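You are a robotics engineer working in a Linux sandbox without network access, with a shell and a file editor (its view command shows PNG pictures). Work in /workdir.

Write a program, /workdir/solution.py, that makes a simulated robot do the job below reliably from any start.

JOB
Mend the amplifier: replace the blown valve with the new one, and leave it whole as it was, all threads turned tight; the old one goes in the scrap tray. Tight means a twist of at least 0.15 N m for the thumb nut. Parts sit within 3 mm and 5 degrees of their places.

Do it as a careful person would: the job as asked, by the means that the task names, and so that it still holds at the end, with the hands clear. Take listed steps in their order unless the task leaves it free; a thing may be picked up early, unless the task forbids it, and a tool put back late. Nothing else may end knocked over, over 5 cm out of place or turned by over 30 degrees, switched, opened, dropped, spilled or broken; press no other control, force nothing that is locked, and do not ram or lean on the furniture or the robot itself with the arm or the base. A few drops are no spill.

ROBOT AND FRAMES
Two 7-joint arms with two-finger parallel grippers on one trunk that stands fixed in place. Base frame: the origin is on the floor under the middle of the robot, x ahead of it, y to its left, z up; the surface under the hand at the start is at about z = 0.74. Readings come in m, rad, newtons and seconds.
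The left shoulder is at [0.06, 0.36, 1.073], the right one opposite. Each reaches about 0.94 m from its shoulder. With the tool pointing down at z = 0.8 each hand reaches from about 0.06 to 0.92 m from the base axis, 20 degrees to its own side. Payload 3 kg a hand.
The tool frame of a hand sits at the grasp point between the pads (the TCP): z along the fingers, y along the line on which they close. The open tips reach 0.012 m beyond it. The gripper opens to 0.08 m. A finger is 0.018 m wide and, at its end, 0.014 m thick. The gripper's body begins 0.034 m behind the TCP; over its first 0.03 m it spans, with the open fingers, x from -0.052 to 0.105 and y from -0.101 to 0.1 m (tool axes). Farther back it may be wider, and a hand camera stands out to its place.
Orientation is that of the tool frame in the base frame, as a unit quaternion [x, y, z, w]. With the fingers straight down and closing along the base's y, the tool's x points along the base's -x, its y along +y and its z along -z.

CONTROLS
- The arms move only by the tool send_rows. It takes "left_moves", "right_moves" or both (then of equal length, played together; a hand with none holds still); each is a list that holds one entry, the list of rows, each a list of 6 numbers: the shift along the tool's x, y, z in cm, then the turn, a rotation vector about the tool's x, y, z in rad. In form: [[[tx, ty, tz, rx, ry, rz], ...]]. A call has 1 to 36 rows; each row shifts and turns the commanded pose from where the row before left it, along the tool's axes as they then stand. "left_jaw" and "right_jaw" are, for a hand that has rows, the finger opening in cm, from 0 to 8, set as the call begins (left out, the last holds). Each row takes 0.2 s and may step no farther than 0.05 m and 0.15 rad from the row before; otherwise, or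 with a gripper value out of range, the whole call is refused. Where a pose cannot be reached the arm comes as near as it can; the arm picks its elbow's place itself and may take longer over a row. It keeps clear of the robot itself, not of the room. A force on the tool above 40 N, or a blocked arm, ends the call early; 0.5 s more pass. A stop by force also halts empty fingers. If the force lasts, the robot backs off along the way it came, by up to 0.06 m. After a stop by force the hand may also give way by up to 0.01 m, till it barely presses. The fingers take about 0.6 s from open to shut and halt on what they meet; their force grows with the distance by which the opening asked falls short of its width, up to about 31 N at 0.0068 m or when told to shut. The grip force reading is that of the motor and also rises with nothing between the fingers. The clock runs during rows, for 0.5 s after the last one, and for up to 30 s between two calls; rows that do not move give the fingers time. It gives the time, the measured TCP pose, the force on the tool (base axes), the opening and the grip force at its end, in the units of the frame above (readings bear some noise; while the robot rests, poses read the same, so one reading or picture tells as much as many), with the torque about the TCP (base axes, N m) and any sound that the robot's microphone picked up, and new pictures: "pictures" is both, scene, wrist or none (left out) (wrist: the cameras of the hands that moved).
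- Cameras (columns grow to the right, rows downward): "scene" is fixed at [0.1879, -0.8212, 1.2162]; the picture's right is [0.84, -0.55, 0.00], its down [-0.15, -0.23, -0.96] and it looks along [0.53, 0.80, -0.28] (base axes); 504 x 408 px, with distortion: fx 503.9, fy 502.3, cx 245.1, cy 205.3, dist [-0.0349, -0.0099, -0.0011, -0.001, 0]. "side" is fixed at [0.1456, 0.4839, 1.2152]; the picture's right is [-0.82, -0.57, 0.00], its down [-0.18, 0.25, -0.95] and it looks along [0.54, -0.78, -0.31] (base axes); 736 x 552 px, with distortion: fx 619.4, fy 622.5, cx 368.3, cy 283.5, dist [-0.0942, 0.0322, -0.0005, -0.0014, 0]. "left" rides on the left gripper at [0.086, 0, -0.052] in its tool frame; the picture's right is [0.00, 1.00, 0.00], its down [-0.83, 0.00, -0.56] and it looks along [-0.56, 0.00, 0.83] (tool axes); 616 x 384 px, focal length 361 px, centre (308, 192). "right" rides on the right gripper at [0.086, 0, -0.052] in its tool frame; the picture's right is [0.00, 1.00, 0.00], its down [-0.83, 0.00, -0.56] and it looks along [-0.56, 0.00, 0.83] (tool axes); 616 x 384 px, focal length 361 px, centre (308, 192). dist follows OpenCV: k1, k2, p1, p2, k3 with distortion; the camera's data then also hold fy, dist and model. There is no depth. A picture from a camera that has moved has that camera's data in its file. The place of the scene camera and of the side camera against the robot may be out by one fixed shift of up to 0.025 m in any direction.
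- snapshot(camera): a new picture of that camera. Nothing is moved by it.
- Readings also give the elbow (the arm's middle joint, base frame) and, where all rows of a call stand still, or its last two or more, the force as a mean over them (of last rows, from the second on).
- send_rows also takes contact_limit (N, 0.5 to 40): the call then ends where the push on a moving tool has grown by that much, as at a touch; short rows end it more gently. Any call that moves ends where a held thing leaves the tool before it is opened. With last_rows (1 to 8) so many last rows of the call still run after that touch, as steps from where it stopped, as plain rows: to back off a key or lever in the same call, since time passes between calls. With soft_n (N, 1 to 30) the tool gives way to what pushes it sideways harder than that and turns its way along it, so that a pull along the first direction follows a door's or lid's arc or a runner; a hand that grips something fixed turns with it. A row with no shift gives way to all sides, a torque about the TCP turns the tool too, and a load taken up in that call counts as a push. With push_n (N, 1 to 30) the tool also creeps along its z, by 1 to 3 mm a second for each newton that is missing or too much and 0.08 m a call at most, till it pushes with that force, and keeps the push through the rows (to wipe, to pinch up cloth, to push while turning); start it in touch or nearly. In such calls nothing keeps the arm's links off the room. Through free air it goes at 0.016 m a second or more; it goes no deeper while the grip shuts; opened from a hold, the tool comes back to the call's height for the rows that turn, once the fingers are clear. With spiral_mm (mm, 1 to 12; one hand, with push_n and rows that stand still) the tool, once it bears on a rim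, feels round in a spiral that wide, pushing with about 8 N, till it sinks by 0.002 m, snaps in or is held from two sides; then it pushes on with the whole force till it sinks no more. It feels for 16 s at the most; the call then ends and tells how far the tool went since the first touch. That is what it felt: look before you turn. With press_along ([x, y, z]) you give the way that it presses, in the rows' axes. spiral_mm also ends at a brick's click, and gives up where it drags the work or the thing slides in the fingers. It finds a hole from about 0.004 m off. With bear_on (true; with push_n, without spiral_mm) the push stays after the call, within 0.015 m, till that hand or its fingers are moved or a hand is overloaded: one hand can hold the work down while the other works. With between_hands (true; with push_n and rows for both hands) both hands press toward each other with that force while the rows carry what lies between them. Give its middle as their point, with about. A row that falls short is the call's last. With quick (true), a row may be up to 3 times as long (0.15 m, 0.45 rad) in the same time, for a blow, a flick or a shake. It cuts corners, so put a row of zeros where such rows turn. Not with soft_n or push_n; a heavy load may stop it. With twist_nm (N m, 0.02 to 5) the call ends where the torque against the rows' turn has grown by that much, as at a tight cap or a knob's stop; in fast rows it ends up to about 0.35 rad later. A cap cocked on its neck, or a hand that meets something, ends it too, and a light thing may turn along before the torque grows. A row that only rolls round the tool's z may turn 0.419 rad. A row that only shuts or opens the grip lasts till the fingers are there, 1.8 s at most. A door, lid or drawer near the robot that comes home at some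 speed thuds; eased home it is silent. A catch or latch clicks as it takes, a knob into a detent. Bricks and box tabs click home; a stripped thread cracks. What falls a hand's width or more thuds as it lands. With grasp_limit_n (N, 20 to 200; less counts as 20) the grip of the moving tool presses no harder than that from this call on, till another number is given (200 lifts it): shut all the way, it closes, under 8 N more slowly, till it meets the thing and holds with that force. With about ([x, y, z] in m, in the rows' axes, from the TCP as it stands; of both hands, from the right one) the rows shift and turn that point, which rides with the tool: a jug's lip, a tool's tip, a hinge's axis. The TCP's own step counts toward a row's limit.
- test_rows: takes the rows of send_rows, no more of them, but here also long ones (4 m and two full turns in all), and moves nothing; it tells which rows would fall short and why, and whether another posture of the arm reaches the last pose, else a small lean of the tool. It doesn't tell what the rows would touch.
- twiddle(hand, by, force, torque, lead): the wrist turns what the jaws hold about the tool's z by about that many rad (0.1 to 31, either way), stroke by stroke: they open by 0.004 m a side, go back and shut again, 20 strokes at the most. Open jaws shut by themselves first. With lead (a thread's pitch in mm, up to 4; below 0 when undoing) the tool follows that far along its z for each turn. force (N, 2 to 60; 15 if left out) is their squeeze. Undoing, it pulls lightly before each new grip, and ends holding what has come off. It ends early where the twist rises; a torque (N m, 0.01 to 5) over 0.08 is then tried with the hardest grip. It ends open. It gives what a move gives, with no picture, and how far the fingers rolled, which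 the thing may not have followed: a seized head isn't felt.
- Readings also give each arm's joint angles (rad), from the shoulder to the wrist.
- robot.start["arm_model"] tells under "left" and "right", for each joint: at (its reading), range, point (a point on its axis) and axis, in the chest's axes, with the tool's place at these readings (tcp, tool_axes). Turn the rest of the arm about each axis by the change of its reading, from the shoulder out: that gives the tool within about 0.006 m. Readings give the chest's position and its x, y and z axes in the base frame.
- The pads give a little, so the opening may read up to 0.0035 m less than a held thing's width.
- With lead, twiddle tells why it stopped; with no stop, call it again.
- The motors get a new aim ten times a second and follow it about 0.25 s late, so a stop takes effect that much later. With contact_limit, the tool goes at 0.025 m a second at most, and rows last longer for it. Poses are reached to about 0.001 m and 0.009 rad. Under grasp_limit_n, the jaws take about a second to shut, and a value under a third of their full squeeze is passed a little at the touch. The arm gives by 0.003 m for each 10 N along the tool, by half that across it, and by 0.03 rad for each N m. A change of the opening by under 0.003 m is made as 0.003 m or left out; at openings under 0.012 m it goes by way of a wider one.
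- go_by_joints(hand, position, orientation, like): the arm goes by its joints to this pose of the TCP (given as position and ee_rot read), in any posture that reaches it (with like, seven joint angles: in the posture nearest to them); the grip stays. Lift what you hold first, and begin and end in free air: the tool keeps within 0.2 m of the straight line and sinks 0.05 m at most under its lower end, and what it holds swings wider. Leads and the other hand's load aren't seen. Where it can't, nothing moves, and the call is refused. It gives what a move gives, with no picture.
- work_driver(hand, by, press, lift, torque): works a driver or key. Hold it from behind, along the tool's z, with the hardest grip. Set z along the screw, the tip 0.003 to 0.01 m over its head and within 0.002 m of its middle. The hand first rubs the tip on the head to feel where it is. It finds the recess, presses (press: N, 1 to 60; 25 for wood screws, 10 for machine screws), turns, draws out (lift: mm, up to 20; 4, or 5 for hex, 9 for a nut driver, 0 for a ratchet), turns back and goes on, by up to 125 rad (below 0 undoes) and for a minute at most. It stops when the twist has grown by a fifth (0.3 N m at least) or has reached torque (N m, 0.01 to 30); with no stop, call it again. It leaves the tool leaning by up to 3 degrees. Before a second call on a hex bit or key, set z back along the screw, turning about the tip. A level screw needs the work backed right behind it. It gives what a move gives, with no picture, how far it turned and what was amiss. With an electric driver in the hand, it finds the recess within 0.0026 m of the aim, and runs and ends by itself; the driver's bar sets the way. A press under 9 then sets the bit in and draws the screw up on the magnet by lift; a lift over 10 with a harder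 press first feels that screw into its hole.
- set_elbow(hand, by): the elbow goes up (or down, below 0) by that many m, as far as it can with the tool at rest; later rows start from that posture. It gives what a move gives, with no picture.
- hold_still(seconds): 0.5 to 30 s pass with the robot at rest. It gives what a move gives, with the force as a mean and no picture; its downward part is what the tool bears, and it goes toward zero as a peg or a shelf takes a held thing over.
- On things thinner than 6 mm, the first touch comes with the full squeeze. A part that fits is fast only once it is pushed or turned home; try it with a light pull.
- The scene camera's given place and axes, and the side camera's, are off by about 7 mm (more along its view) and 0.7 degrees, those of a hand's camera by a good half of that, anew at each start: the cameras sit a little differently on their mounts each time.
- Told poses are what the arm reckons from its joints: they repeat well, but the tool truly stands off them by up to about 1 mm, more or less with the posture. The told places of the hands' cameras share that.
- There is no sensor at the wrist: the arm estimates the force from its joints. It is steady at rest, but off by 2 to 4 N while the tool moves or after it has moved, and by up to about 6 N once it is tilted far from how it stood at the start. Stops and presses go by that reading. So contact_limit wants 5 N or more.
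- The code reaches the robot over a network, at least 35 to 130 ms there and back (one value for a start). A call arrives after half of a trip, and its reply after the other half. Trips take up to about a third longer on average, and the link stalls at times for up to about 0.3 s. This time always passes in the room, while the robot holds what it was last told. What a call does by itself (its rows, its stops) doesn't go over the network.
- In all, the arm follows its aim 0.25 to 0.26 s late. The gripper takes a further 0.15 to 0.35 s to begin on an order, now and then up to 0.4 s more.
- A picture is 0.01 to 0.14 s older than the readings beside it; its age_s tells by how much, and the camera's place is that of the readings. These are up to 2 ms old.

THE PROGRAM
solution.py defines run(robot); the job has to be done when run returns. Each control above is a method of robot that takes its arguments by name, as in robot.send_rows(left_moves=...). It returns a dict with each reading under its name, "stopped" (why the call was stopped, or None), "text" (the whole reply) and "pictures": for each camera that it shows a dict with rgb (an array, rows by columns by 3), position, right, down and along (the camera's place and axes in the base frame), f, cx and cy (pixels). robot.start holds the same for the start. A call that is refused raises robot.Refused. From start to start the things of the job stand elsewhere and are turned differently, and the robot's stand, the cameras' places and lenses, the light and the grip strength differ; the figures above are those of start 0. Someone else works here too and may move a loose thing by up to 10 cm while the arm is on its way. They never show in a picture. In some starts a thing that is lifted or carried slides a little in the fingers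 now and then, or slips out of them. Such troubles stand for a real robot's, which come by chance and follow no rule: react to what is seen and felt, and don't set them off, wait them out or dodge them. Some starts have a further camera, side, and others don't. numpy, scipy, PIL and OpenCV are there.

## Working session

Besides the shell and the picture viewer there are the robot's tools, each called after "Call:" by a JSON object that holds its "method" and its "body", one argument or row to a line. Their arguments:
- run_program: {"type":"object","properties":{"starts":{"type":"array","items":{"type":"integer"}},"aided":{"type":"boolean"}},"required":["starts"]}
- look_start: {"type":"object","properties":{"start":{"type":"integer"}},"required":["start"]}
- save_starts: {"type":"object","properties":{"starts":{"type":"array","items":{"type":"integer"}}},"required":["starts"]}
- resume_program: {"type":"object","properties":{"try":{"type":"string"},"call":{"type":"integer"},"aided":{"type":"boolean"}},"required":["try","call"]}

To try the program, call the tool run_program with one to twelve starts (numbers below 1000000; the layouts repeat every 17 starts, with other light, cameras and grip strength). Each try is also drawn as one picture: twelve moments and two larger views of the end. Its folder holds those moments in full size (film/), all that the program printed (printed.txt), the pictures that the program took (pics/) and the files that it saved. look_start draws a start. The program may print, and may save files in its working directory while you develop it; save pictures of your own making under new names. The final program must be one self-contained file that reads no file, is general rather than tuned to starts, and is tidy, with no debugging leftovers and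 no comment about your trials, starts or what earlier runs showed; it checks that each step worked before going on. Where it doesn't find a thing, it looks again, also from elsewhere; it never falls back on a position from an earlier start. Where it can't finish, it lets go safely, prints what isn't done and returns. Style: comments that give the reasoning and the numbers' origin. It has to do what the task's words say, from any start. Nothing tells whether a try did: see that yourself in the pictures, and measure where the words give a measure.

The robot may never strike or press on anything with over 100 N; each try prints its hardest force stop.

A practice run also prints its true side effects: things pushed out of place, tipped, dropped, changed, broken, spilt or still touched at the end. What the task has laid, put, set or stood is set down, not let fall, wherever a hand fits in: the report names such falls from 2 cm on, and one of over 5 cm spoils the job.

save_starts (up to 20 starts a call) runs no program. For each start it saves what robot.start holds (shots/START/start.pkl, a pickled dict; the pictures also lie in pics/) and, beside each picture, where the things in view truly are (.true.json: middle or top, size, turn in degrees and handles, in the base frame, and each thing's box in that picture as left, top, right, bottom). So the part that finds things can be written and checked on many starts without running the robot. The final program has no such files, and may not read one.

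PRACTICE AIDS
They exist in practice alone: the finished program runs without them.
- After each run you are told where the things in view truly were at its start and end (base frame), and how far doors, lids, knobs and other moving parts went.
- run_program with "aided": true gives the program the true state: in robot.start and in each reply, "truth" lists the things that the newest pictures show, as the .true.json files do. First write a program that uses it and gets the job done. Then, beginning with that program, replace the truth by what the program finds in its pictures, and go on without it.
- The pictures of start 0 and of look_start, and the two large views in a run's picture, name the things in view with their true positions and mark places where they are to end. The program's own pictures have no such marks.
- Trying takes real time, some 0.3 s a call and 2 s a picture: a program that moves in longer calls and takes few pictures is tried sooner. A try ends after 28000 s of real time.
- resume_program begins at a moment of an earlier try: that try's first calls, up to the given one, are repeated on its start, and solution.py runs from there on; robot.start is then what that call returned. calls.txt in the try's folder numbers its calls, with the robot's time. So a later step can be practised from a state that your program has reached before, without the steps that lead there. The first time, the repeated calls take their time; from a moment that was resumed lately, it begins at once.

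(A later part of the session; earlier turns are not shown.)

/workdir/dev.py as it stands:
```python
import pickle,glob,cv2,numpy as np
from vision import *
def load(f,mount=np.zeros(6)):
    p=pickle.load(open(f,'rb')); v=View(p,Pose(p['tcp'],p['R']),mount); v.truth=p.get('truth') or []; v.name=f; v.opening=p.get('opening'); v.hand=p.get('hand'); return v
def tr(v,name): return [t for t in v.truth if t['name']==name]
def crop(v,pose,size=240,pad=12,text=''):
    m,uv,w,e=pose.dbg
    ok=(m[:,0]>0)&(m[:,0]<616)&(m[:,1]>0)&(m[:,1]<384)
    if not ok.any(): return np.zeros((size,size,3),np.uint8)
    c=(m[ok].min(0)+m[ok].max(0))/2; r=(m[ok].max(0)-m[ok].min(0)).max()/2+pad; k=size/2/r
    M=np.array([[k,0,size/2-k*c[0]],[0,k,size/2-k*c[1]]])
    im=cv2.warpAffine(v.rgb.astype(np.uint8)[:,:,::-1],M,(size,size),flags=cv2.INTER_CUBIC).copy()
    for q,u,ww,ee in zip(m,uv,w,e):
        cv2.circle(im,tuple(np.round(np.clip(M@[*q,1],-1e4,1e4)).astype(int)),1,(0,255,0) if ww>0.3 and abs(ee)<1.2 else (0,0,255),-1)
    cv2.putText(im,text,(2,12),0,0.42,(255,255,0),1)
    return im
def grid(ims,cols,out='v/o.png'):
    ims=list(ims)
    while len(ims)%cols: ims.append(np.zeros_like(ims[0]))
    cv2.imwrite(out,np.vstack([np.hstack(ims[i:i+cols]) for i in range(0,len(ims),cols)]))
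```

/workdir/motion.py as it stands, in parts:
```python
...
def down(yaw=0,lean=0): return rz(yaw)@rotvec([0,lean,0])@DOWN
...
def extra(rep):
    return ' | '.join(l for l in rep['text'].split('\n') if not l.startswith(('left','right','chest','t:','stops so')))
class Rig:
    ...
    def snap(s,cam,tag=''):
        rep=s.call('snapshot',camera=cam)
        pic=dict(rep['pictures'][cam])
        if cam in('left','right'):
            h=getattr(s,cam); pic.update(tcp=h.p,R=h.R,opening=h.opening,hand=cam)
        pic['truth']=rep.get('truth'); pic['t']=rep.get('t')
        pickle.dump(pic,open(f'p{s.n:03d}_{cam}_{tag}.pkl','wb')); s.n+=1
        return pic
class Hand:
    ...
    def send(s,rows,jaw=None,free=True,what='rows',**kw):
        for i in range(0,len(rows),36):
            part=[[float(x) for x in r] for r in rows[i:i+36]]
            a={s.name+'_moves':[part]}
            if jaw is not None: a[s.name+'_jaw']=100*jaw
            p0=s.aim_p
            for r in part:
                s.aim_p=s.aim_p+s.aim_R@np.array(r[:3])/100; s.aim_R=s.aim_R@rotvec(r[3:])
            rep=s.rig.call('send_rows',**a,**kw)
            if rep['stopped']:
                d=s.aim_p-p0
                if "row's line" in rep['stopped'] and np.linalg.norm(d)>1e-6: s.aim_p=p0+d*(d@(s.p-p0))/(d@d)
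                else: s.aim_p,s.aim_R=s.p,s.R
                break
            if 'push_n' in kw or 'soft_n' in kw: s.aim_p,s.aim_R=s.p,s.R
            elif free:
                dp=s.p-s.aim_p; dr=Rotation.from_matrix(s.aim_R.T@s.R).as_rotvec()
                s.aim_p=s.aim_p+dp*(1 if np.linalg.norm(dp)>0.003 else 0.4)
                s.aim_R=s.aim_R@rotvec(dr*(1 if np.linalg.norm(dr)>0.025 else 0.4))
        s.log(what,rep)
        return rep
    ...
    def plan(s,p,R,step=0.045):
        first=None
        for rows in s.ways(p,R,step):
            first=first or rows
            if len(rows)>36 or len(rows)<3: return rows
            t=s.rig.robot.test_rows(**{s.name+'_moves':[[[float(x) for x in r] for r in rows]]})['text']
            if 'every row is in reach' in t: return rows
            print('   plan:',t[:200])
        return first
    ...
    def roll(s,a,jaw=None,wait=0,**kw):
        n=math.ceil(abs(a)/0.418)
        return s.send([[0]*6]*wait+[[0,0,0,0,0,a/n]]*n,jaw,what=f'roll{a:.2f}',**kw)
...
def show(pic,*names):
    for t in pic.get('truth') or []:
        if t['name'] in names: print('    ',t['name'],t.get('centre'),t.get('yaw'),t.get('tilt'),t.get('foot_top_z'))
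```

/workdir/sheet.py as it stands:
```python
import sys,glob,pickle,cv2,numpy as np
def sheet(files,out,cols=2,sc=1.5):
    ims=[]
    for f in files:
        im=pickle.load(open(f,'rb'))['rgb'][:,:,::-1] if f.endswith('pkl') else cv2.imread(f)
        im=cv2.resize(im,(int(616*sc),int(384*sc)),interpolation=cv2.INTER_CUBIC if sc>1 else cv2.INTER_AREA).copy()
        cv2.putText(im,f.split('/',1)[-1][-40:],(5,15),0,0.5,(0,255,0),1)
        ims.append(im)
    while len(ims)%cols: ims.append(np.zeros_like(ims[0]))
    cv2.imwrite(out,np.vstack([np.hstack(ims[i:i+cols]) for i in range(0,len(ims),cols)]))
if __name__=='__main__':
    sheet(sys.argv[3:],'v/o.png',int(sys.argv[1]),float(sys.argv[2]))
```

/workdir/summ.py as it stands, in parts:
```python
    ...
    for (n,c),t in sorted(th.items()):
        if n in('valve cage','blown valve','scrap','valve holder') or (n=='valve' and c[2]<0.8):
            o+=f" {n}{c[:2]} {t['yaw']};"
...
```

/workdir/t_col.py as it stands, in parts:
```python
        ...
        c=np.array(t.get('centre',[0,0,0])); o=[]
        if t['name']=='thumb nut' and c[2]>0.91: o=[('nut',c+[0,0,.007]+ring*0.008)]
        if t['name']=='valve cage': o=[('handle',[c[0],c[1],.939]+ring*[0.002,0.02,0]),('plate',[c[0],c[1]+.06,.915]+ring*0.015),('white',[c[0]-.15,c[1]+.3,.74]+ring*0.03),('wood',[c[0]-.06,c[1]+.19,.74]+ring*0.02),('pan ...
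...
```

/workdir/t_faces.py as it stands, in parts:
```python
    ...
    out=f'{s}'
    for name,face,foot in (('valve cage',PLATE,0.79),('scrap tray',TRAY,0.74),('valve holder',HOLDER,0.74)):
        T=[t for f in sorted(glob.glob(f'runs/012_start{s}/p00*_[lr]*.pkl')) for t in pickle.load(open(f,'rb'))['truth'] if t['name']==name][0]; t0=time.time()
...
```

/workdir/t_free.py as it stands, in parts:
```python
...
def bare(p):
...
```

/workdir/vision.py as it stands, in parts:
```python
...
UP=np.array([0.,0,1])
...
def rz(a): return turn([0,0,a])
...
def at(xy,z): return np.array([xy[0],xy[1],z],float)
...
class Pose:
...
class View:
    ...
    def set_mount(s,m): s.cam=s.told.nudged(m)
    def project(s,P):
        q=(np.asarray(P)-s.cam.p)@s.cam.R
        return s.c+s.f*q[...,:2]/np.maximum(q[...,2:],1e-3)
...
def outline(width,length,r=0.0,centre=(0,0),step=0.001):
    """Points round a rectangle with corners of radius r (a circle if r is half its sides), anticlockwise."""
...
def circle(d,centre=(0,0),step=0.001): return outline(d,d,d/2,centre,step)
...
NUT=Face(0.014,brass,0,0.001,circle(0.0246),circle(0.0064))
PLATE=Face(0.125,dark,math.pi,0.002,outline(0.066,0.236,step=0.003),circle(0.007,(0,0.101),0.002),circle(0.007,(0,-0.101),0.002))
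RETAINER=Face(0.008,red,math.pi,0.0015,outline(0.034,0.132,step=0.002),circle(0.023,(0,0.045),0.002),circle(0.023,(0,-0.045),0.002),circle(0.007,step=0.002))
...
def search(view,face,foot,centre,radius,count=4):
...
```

View /workdir/v/o.png

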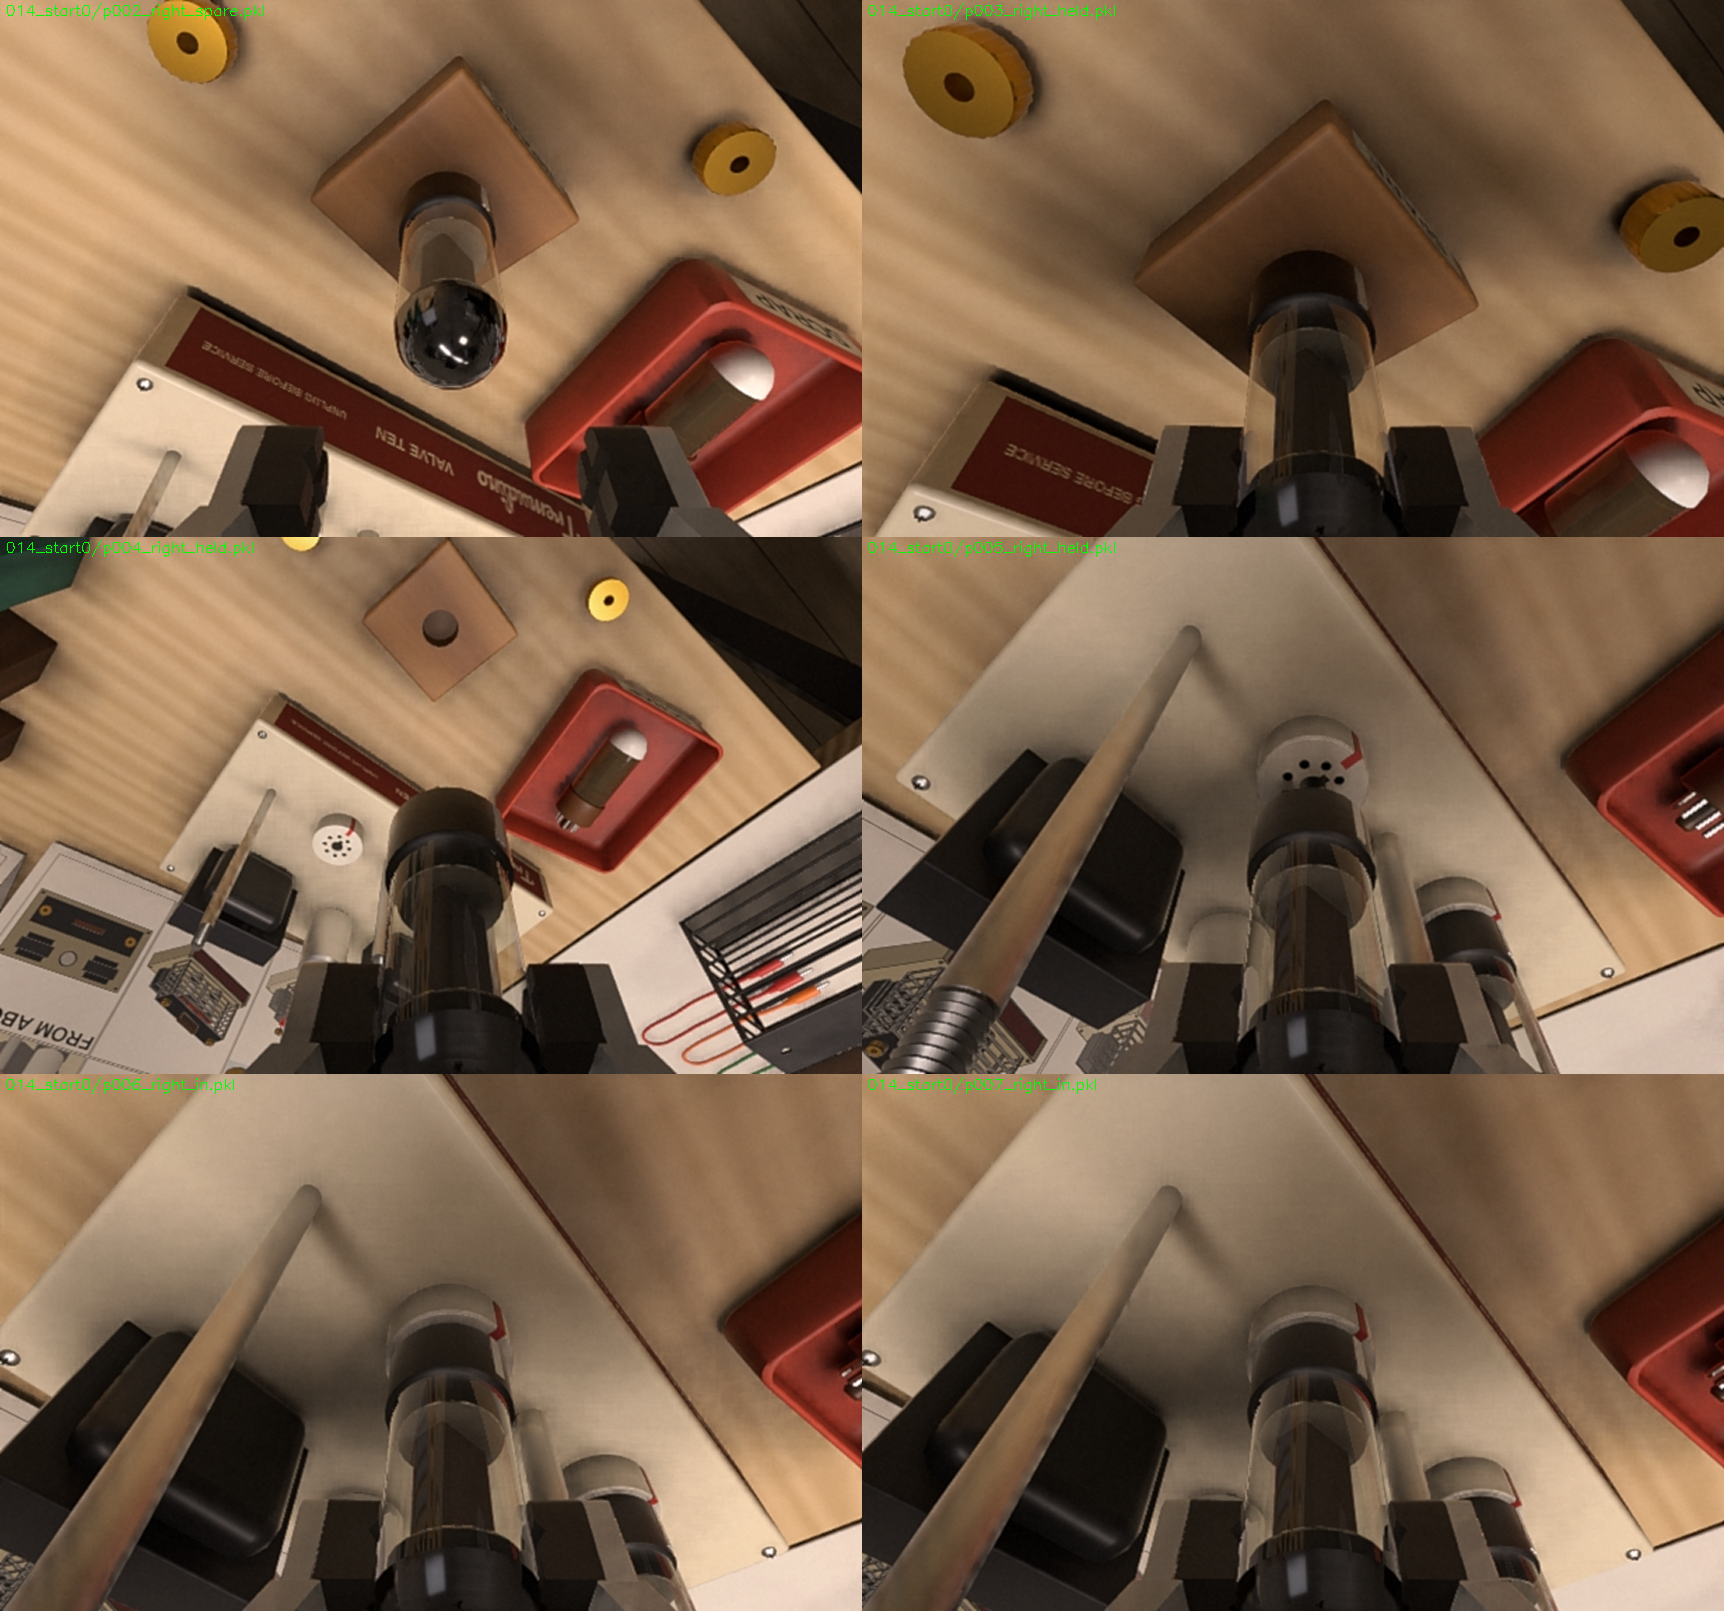

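```bash
cd /workdir; python3 - <<'E'
s=open('dev.py').read()
s=s.replace("v=View(p,Pose(p['tcp'],p['R']),mount)","v=View(p,tool_of(p),mount)")
s=s.replace("def load(","""def tool_of(p):
    if 'R' in p and 'tcp' in p: return Pose(p['tcp'],np.array(p['R']))
    C=np.array([p['right'],p['down'],p['along']]).T; M=np.array([[0,1,0],[-0.8265,0,-0.5628],[-0.5628,0,0.8265]]).T
    R=C@M.T; return Pose(np.array(p['position'])-R@[0.086,0,-0.052],R)
def load(""")
open('dev.py','w').write(s)
E
cat > t_m0.py <<'E'
from dev import *
np.set_printoptions(precision=4,suppress=True,linewidth=200)
V=[load(f) for r in('002','003','005','007','013','014') for f in sorted(glob.glob(f'runs/{r}_start0/p*right*.pkl'))]
mount=np.zeros(6)
for it in range(2):
    obs=[]
    for v in V:
        v.set_mount(mount)
        for t in tr(v,'thumb nut'):
            c=np.array(t['centre']); foot=t['foot_top_z'][0]
            if t['tilt']>1 or np.linalg.norm(c-v.tool.p)<0.02 or np.linalg.norm(c-v.tool.p)>0.25: continue
            f=search(v,NUT,foot,c,0.015)
            if f and f[0].support>0.8 and f[0].score>0.5: obs.append((v,c+[0,0,.007],v.project(f[0]([0,0,.014]))))
    def res(x):
        r=[]
        for v,P,uv in obs: v.set_mount(x); r+=list(v.project(P)-uv)
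        return np.array(r)
    mount=least_squares(res,mount,x_scale=0.001,loss='cauchy').x; print(len(obs),np.median(abs(res(mount))),repr(mount))
np.save('mount0.npy',mount)
E
python3 t_m0.py
cat > t_o.py <<'E'
from dev import *
m=np.load('mount0.npy')
def draw(f,curves,box=None,k=3):
    v=load('runs/'+f+'.pkl',m); im=cv2.resize(v.rgb[:,:,::-1],None,fx=k,fy=k,interpolation=cv2.INTER_CUBIC)
    im=(255*(np.clip(im,0,255)/255)**0.6).astype(np.uint8).copy()
    for P in curves(v):
        for q in (v.project(P)+0.5)*k-0.5:
            if abs(q).max()<1e4: cv2.circle(im,tuple(np.round(q).astype(int)),1,(0,255,0),-1)
    x,y=box; return im[y*k:y*k+800,x*k:x*k+600]
def ring(c,r,z): return np.c_[circle(2*r,c,0.002),np.full(len(circle(2*r,c,0.002)),z)]
def valve(c,z0):
    def f(v):
        C=at(c,z0+0.0780); d=C-v.cam.p; d/=np.linalg.norm(d); a=np.cross(d,UP); a/=np.linalg.norm(a); b=np.cross(d,a); t=np.linspace(0,6.28,50)[:,None]
        return [ring(c,0.016,z0+0.013),ring(c,0.016,z0+0.033),C+0.0145*(a*np.cos(t)+b*np.sin(t))]
    return f
ims=[draw('013_start0/p010_right_spare',valve((0.554,-0.271),0.748),(220,55)),
draw('014_start0/p002_right_spare',valve((0.554,-0.271),0.748),(220,55)),
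draw('014_start0/p007_right_in',valve((0.706,-0.24),0.7914),(220,115)),
draw('007_start0/p002_right_ret',lambda v:[Pose([.706,-.195,.88])(RETAINER.P)],(220,20)),
draw('005_start0/p007_right_cageput',lambda v:[Pose(at(tr(v,'valve cage')[0]['centre'],0.74),rz(np.radians(tr(v,'valve cage')[0]['yaw']+90)))(P) for P in(PLATE.P,np.c_[outline(.014,.06),np.full(148,.125)],np.c_[outline(.014,.06),np.full(148,.149)])],(170,0),2),
draw('005_start0/p005_right_handle',lambda v:[Pose([.706,-.195,.79])(P) for P in(PLATE.P,np.c_[outline(.014,.06),np.full(148,.125)],np.c_[outline(.014,.06),np.full(148,.149)])],(170,0),2)]
ims=[np.pad(i,((0,800-i.shape[0]),(0,600-i.shape[1]),(0,0))) for i in ims]
grid(ims,3)
E
python3 t_o.py
```

```text
19 0.5152576866250058 array([-0.0054, -0.0012,  0.0038, -0.0074, -0.0025,  0.0027])
18 0.48904454581462176 array([-0.0051, -0.0012,  0.0038, -0.0073, -0.0036,  0.0014])
```

View /workdir/v/o.png

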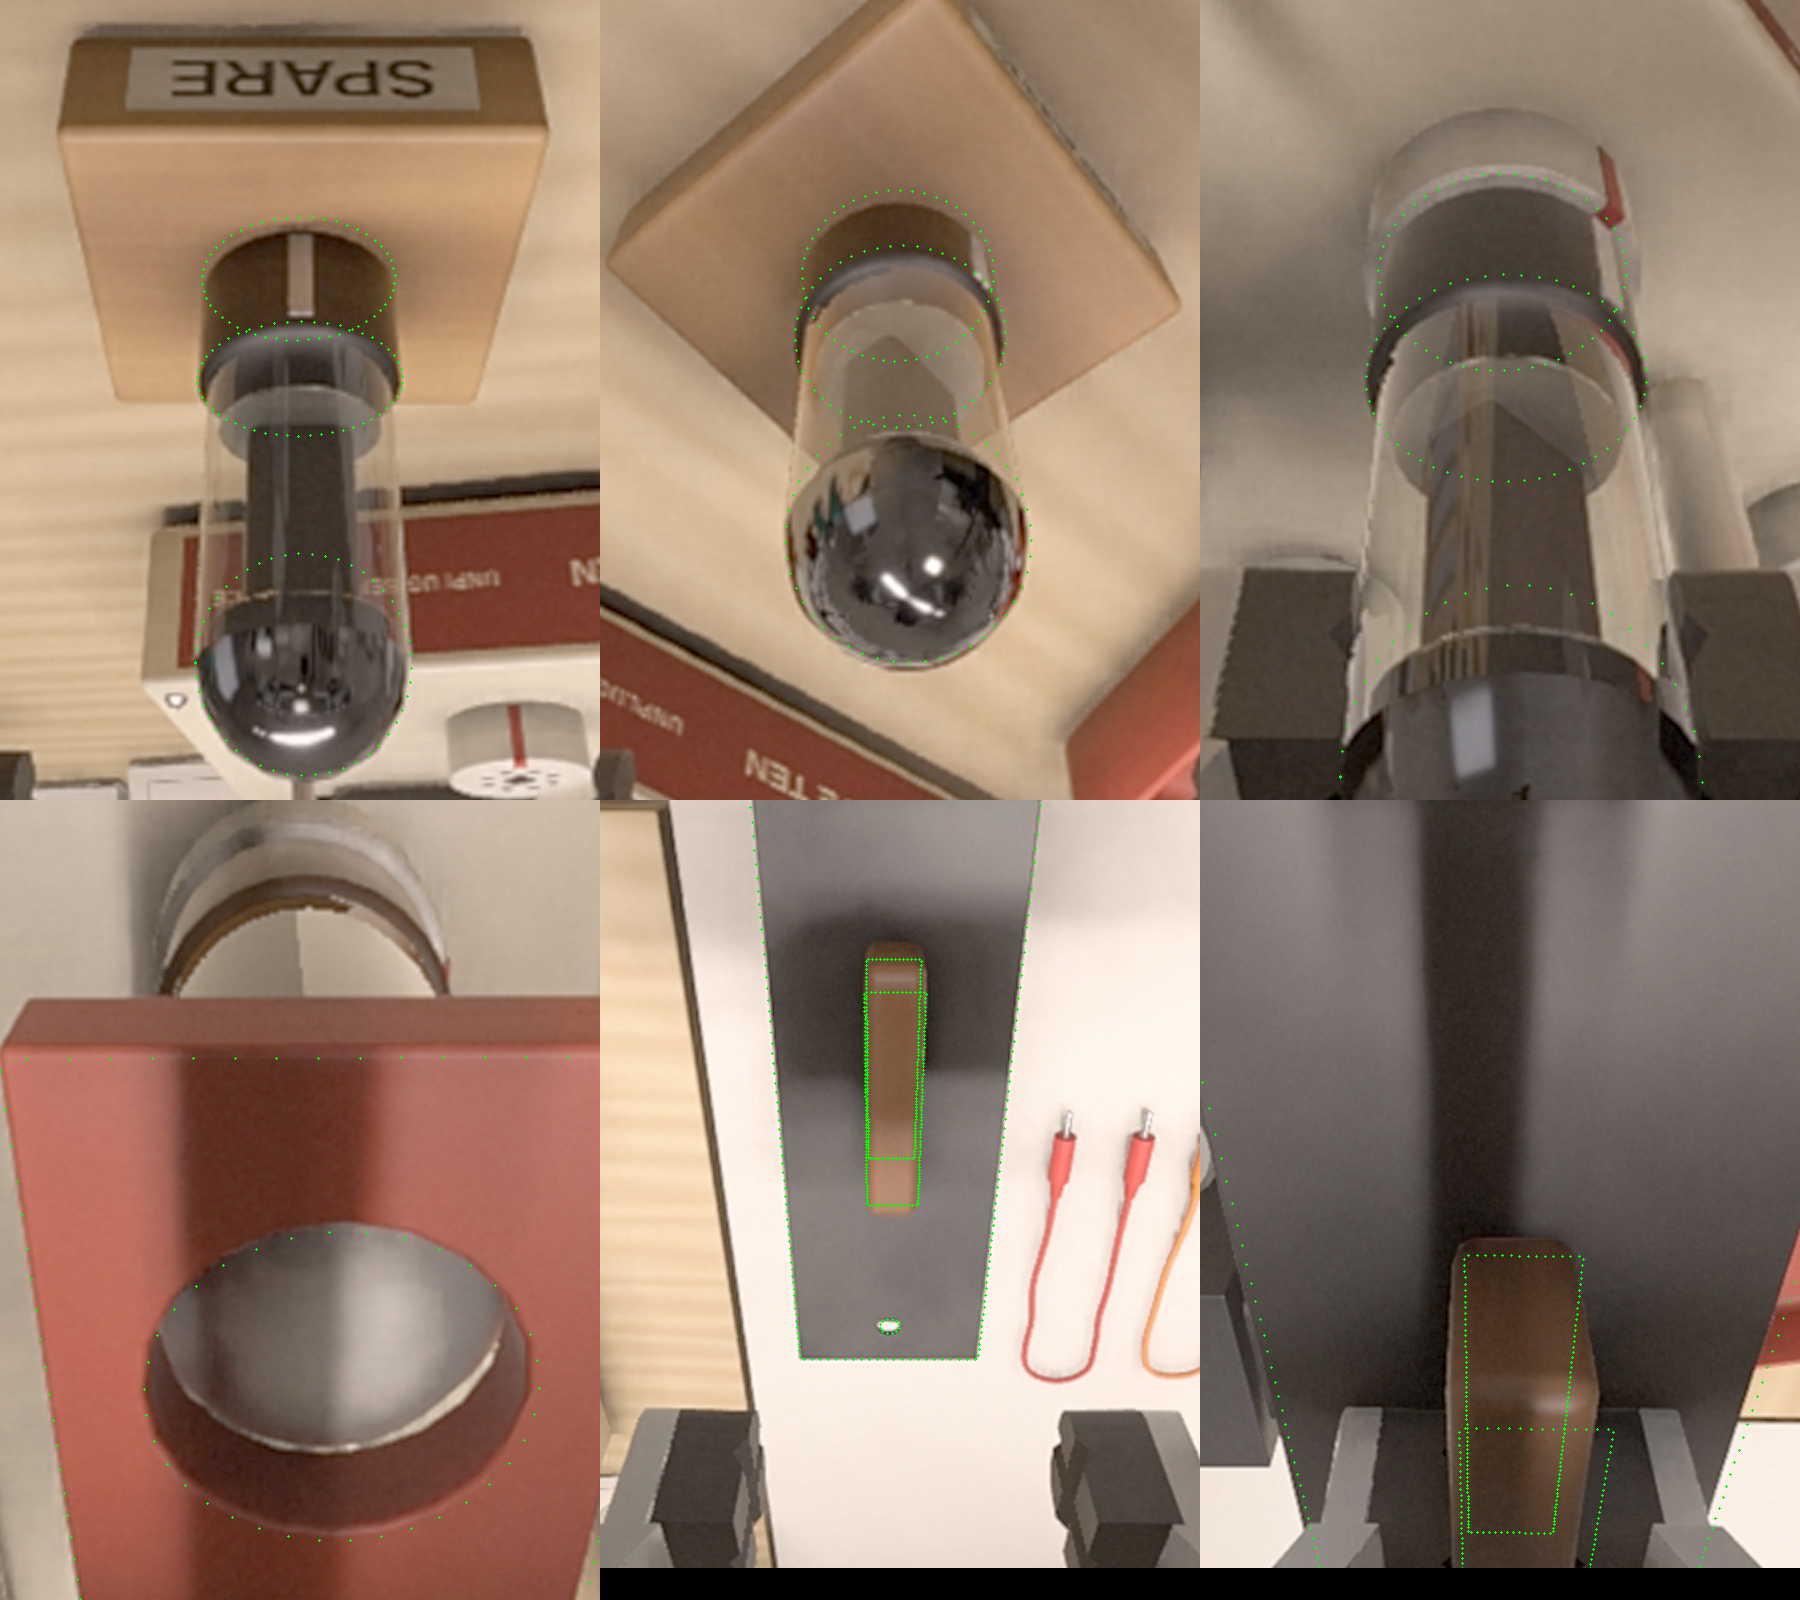

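```bash
cd /workdir; grep -h -B2 -A3 "twiddle" runs/0{04,09,10,11}_start0/solution.py | head -70; grep -h -i "twid" runs/0{09,10,11}_start0/printed.txt | cut -c1-420 | head -12; python3 -c "
import pickle;s=pickle.load(open('shots/0/start.pkl','rb'));print([k for k in s]);print(s['text'][:1500])"
```

```text
t=181.7 twiddle {'by': 12, 'force': 15, 'lead': 1.0, 'torque': 0.25} -> fingers rolled: 12.008 | strokes: 5 pos [0.7061, -0.2954, 0.9314] yaw 0.34 open 0.0378 0.0 F [0.1, -1.4, -0.3] T [0.14, -0.06, 0.06] stopped None ['stopped', 'text', 't', 'fingers rolled', 'strokes', 'truth', 'pictures']
t=208.1 twiddle {'by': 6, 'force': 15, 'lead': 1.0, 'torque': 0.25} -> fingers rolled: 3.944 | strokes: 4 | stopped: the twist at the wrist rose to the torque asked for pos [0.7063, -0.2953, 0.9309] yaw 0.364 open 0.0378 0.1 F [-1.3, -0.9, -0.6] T [0.27, -0.36, 0.03] stopped the twist at the wrist rose to the torque asked for ['stopped', 'text', 't', 'fingers rolled', 'strokes', 'truth', 'pictures']
t=216.3 twiddle {'by': 1, 'force': 15, 'lead': 1.0, 'torque': 0.25} -> fingers rolled: 0.995 | strokes: 1 pos [0.7063, -0.2954, 0.9309] yaw -0.643 open 0.0378 0.0 F [-0.5, -1.3, 0.9] T [0.12, -0.12, 0.23] stopped None ['stopped', 'text', 't', 'fingers rolled', 'strokes', 'truth', 'pictures']
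t=315.2 twiddle {'by': 2, 'force': 15, 'lead': 1.0, 'torque': 0.3} -> fingers rolled: 1.1 | strokes: 4 | stopped: the twist at the wrist rose to the torque asked for pos [0.7061, -0.2956, 0.9309] yaw -0.758 open 0.0376 0.1 F [0.1, -1.2, -1.1] T [0.1, 0.0, 0.09] stopped the twist at the wrist rose to the torque asked for ['stopped', 'text', 't', 'fingers rolled', 'strokes', 'truth', 'pictures']
t=332.9 twiddle {'by': 2, 'force': 15, 'lead': 1.0, 'torque': 0.4} -> fingers rolled: 2.007 | strokes: 2 pos [0.7061, -0.2961, 0.9311] yaw -1.692 open 0.0378 0.0 F [0.4, -0.2, -0.7] T [0.05, 0.08, 0.03] stopped None ['stopped', 'text', 't', 'fingers rolled', 'strokes', 'truth', 'pictures']
t=356.6 twiddle {'by': 2, 'force': 15, 'lead': 1.0, 'torque': 0.6} -> fingers rolled: 2.007 | strokes: 2 pos [0.7061, -0.2959, 0.9315] yaw -1.591 open 0.0372 0.1 F [0.5, -0.2, -0.6] T [-0.02, 0.05, 0.13] stopped None ['stopped', 'text', 't', 'fingers rolled', 'strokes', 'truth', 'pictures']
['stopped', 'text', 't', 'left_position', 'left_ee_rot', 'left_ft_force', 'left_torque', 'left_opening', 'left_finger_force', 'left_joint angles', 'left_elbow', 'right_position', 'right_ee_rot', 'right_ft_force', 'right_torque', 'right_opening', 'right_finger_force', 'right_joint angles', 'right_elbow', 'chest position', 'chest axes', 'pictures', 'arm_model']
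t: 0.0
left_position: [0.3338, 0.0372, 1.167]
left_ee_rot: [0.001, 1.0, 0.0, 0.0]
left_ft_force: [0.0, 0.0, 0.1]
left_torque: [0.0, 0.0, -0.01]
left_opening: 0.0801
left_finger_force: 0.0
left_joint angles: [0.689, -0.436, 0.15, 2.265, 0.066, 1.309, 0.808]
left_elbow: [0.0059, 0.388, 1.3941]
right_position: [0.4463, -0.3074, 1.1124]
right_ee_rot: [-0.001, 1.0, 0.0, 0.0]
right_ft_force: [0.0, -0.2, -0.1]
right_torque: [0.01, 0.0, 0.01]
right_opening: 0.0801
right_finger_force: 0.1
right_joint angles: [0.04, -0.52, 0.084, 2.478, 0.045, 1.183, 0.094]
right_elbow: [-0.026, -0.356, 1.388]
chest position: [-0.0001, 0.0, 1.0731]
chest axes: [[1.0, 0.0004, 0.0], [-0.0004, 1.0, 0.0], [0.0, 0.0, 1.0]]
```

```bash
cd /workdir; df -h /workdir | tail -1; cat > main.py <<'E'
"""Replace an amplifier's blown valve, in the order that its leaflet gives.

Off come the two cage nuts, the cage, the retainer's nut and the retainer; the valve with the white
top is laid in the scrap tray; the spare goes in with its mark to the front; all goes back on.
Lengths are in m, angles in rad. The parts' sizes are their own; every place is found in pictures.
"""
import itertools
import math

import cv2
import numpy as np
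from scipy.optimize import least_squares
from scipy.spatial.transform import Rotation

PI = math.pi
UP = np.array([0.0, 0.0, 1.0])
DOWN = np.diag([-1.0, 1.0, -1.0])  # the tool's axes with the fingers down, closing along y

# The amplifier. Its frame lies on the bench under the middle of the cage, its front towards -x.
BENCH = 0.74
CHASSIS_TOP = 0.050
CAGE_TOP = 0.175
RETAINER_SEAT = 0.140
VALVE_SEAT = 0.0515  # where the spigot of a seated valve ends
STUD_Y = 0.101
SOCKET_Y = 0.045
THREAD = 0.006  # six turns of thread, under 4 mm of plain tip
PITCH = 0.001
SPARE_FOOT = BENCH + 0.008  # the spigot hangs in the holder's hole

REACH = 0.77  # level distance from a shoulder, fingers down, with 3 cm in hand
WRIST_MIDDLE = -0.785  # of the last joint's range
STROKE = 4.7  # leaves that joint 0.5 rad at either end


class Trouble(Exception):
    """A step did not work out."""


class Slipped(Trouble):
    """The thing is no longer between the fingers."""


# ---------------------------------------------------------------------------- geometry

def turn(vector):
    return Rotation.from_rotvec(vector).as_matrix()


def rz(angle):
    return turn([0, 0, angle])


def wrap(angle, period=2 * PI):
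    return (angle + period / 2) % period - period / 2


def at(xy, z):
    return np.array([xy[0], xy[1], z], float)


def apart(a, b):
    """Level distance."""
    return math.hypot(a[0] - b[0], a[1] - b[1])


def ramp(x, zero, one):
    return np.clip((x - zero) / (one - zero), 0, 1).astype(np.float32)


class Pose:
    """A place and a set of axes; called on points, it takes them into the outer frame."""

    def __init__(self, p=(0, 0, 0), R=np.eye(3)):
        self.p, self.R = np.array(p, float), R

    def __call__(self, points):
        return self.p + np.asarray(points) @ self.R.T

    def __matmul__(self, other):
        return Pose(self(other.p), self.R @ other.R)

    def inv(self):
        return Pose(-self.R.T @ self.p, self.R.T)

    def nudged(self, six):
        return self @ Pose(six[:3], turn(six[3:]))

    def raised(self, height):
        return Pose(self.p + height * UP, self.R)

    def level(self, z):
        return Pose(at(self.p, z), self.R)

    def turned(self, angle):
        return Pose(self.p, rz(angle) @ self.R)

    def turn_to(self, other):
        return Rotation.from_matrix(self.R.T @ other.R).as_rotvec()

    @property
    def yaw(self):
        return math.atan2(-self.R[0, 1], self.R[1, 1])

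    @property
    def tilt(self):
        return math.acos(min(1.0, abs(self.R[2, 2])))


def tool(p, yaw, lean=0.0):
    """At yaw 0 the camera is on the robot's side; a lean lifts the camera's side."""
    return Pose(p, rz(yaw) @ turn([0, lean, 0]) @ DOWN)


def watching(target, yaw, distance):
    """The upright tool pose that has the target in the middle of the hand camera's picture."""
    pose = tool((0, 0, 0), yaw)
    return Pose(target - pose(np.array([0.086, 0, -0.052]) + distance * np.array([-0.56, 0, 0.83])), pose.R)


def outline(width, length, r=0.0, centre=(0, 0), step=0.002):
    """Evenly spaced points round a rectangle with corners of radius r."""
    points = []
    for k, (sx, sy) in enumerate(((1, 1), (-1, 1), (-1, -1), (1, -1))):
        a = (k + np.linspace(0, 1, 16)) * PI / 2
        points += zip(sx * (width / 2 - r) + r * np.cos(a), sy * (length / 2 - r) + r * np.sin(a))
    points = np.array(points + points[:1])
    run = np.r_[0, np.cumsum(np.linalg.norm(np.diff(points, axis=0), axis=1))]
    n = 4 * round(run[-1] / step / 4)
    return np.stack([np.interp((np.arange(n) + 0.5) * run[-1] / n, run, c) for c in points.T], 1) + centre


def circle(diameter, centre=(0, 0), step=0.002):
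    return outline(diameter, diameter, diameter / 2, centre, step)


def block(width, length, top, centre=(0, 0)):
    """Points that fill an upright block, 1 cm apart, for keeping the gripper off it."""
    axes = [np.linspace(a, b, 1 + math.ceil((b - a) / 0.01))
            for a, b in ((-width / 2, width / 2), (-length / 2, length / 2), (0, top))]
    return np.stack(np.meshgrid(*axes), -1).reshape(-1, 3) + at(centre, 0)


# ---------------------------------------------------------------------------- seeing

class View:
    """A hand camera's picture, with the camera's place put right by its measured mounting error."""

    def __init__(self, picture, mount):
        self.rgb = picture["rgb"].astype(np.float32)
        self.told = Pose(picture["position"], np.array([picture[k] for k in ("right", "down", "along")]).T)
        self.camera = self.told.nudged(mount)
        self.f, self.centre = picture["f"], np.array([picture["cx"], picture["cy"]])
        # Ratios of the channels do not change with the light's strength.
        logs = np.log(cv2.GaussianBlur(self.rgb, (0, 0), 1) + 3)
        self.rg, self.gb = logs[..., 0] - logs[..., 1], logs[..., 1] - logs[..., 2]
        self.light = np.exp(logs[..., 1])
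        self.usable = np.ones_like(self.light)
        self.usable[int(0.78 * len(self.rgb)):] = 0  # the fingers

    def project(self, points):
        q = (np.asarray(points) - self.camera.p) @ self.camera.R
        return self.centre + self.f * q[..., :2] / np.maximum(q[..., 2:], 1e-3)

    def sample(self, image, pixels):
        grid = np.asarray(pixels, np.float32)
        if grid.ndim == 2:
            return self.sample(image, grid[None])[0]
        return cv2.remap(image, grid[..., 0], grid[..., 1], cv2.INTER_LINEAR)


def brass(view):
    """Brass has far less blue than green (log ratio near 1.1; the wooden bench has 0.35)."""
    return ramp(view.gb - 0.5 * view.rg, 0.22, 0.4)


def red(view):
    return ramp(view.rg - view.gb, 0.1, 0.3)


def dark_grey(view):
    return ramp(view.light, 160, 110) * ramp(view.rg + view.gb, 0.6, 0.4)


def beech(view):
    return ramp(view.rg, 0.15, 0.27) * ramp(view.rg, 0.65, 0.55) * ramp(view.gb, 0.8, 0.6) * ramp(view.light, 35, 55)


class Face:
    """The flat top of a thing: its outline and holes at a height over its foot, and its colour."""

    def __init__(self, height, colour, period, cell, *loops):
        self.height, self.colour, self.period, self.cell, self.loops = height, colour, period, cell, loops
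        xy = np.vstack(loops)
        along = np.vstack([np.roll(loop, -1, 0) - np.roll(loop, 1, 0) for loop in loops])
        self.points = np.c_[xy, np.full(len(xy), height)]
        self.tangents = np.c_[along / np.linalg.norm(along, axis=1, keepdims=True), np.zeros(len(xy))]
        self.radius = np.linalg.norm(xy, axis=1).max()

    def edges(self, eye):
        return self.points, self.tangents

    def kernels(self, yaw):
        """Templates for the colour within and for the edges' direction (as doubled angles)."""
        k, R = math.ceil(self.radius / self.cell) + 1, rz(yaw)[:2, :2]
        inside, cos, sin = np.zeros((3, 2 * k + 1, 2 * k + 1), np.float32)
        cv2.fillPoly(inside, [np.round(loop @ R.T / self.cell + k)[:, ::-1].astype(np.int32) for loop in self.loops], 1)
        cells = tuple(np.round(self.points[:, :2] @ R.T / self.cell + k).astype(int).T)
        a = 2 * (np.arctan2(self.tangents[:, 1], self.tangents[:, 0]) + yaw)
        np.add.at(cos, cells, -np.cos(a) / len(a))
        np.add.at(sin, cells, -np.sin(a) / len(a))
        return inside / inside.sum(), cos, sin


NUT = Face(0.014, brass, 0, 0.001, circle(0.0246, step=0.001), circle(0.0064, step=0.001))
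CAGE = Face(0.125, dark_grey, PI, 0.003, outline(0.066, 0.236, step=0.003),
            *(circle(0.007, (0, y)) for y in (-STUD_Y, STUD_Y)))
RETAINER = Face(0.008, red, PI, 0.002, outline(0.034, 0.132), circle(0.007),
                *(circle(0.023, (0, y)) for y in (-SOCKET_Y, SOCKET_Y)))
TRAY = Face(0.035, red, PI, 0.003, outline(0.13, 0.11, 0.012, step=0.003))
HOLDER = Face(0.022, beech, PI / 2, 0.002, outline(0.07, 0.07, 0.002))
DOME = np.array([0, 0, 0.078])  # the middle of a valve's top, which is a half ball
GLASS_R, BASE_R = 0.0143, 0.016


def valve_edges(eye):
    """What stands out of a valve whose glass is clear: the dark base and the dark top."""
    towards = math.atan2(eye[1], eye[0])
    parts = []
    a = towards + np.linspace(-1.2, 1.2, 25)
    out = np.stack([np.cos(a), np.sin(a), 0 * a], 1)
    for r, z in ((BASE_R - 0.0003, 0.015), (GLASS_R, 0.0735)):
        parts.append((r * out + z * UP, np.cross(UP, out)))
    graze = math.acos(min(1.0, BASE_R / max(apart(eye, DOME), 1e-6)))
    for a in (towards - graze, towards + graze):
        side = [[BASE_R * math.cos(a), BASE_R * math.sin(a), z] for z in np.linspace(0.017, 0.034, 12)]
        parts.append((np.array(side), np.tile(UP, (12, 1))))
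    sight = (DOME - eye) / np.linalg.norm(DOME - eye)
    across = np.cross(sight, UP)
    across /= np.linalg.norm(across)
    a = np.linspace(0, PI, 36)[:, None]
    out = across * np.cos(a) + np.cross(across, sight) * np.sin(a)
    parts.append((DOME + GLASS_R * out, np.cross(sight, out)))
    return tuple(np.vstack(x) for x in zip(*parts))


def held_cage_edges(eye):
    """From the hand only the plate's long sides show, and the foot of the handle's near end."""
    x = np.linspace(-0.004, 0.004, 16)
    end = np.stack([x, np.full(16, math.copysign(0.033, eye[1])), np.full(16, CAGE.height)], 1)
    near = (CAGE.points[:, 1] * np.sign(eye[1]) > -0.005) & (abs(CAGE.points[:, 1]) < 0.075)
    return np.vstack([CAGE.points[near], end]), np.vstack([CAGE.tangents[near], np.tile([1.0, 0, 0], (16, 1))])


def nearest_edges(view, points, tangents, reach):
    """For each point of a model, the plainest edge within reach pixels across it."""
    pixels = view.project(points)
    along = view.project(points + 1e-4 * tangents) - pixels
    along /= np.linalg.norm(along, axis=1, keepdims=True) + 1e-12
    normal = along[:, ::-1] * [1, -1]
    steps = np.arange(-reach - 1.5, reach + 1.6, 0.5)
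    line = pixels[:, None] + steps[:, None] * normal[:, None]
    profile = sum(view.sample(view.rgb, line + k * along[:, None]) for k in (-1, 0, 1)) / 3
    slope = np.linalg.norm(profile[:, 4:] - profile[:, :-4], axis=2)
    steps, before, peak, after = steps[3:-3], slope[:, :-2], slope[:, 1:-1], slope[:, 2:]
    peak = peak * (peak >= before) * (peak > after)
    best = np.arange(len(peak)), np.argmax(peak * np.exp(-0.5 * (steps / reach) ** 2), 1)
    before, peak, after = before[best], peak[best], after[best]
    offset = steps[best[1]] + 0.25 * np.clip((before - after) / np.minimum(before - 2 * peak + after, -1e-6), -1, 1)
    seen = np.minimum(view.sample(view.usable, line[:, 0]), view.sample(view.usable, line[:, -1])) > 0.99
    # Steps of under 3 grey levels are grain; from 20 on an edge is beyond doubt.
    return pixels + offset[:, None] * normal, normal, seen * ramp(peak, 3, 20), seen


def fit(view, edges, frame, play, local=Pose(), reaches=(5, 3, 2)):
    """Lay a model's edges on the picture's by shifting and turning its frame.

    play says how far each of the six motions is to be expected (0: not at all). The pose that
    is returned has support: the share of its edge points that the picture bears out.
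    """
    play = np.array(play, float)
    basis = np.diag(play)[play > 0]
    x = np.zeros(len(basis))
    for reach in reaches:
        pose = frame.nudged(x @ basis) @ local
        points, tangents = edges(pose.inv()(view.camera.p))
        pixels, normal, weight, seen = nearest_edges(view, pose(points), tangents @ pose.R.T, reach)

        def miss(x):
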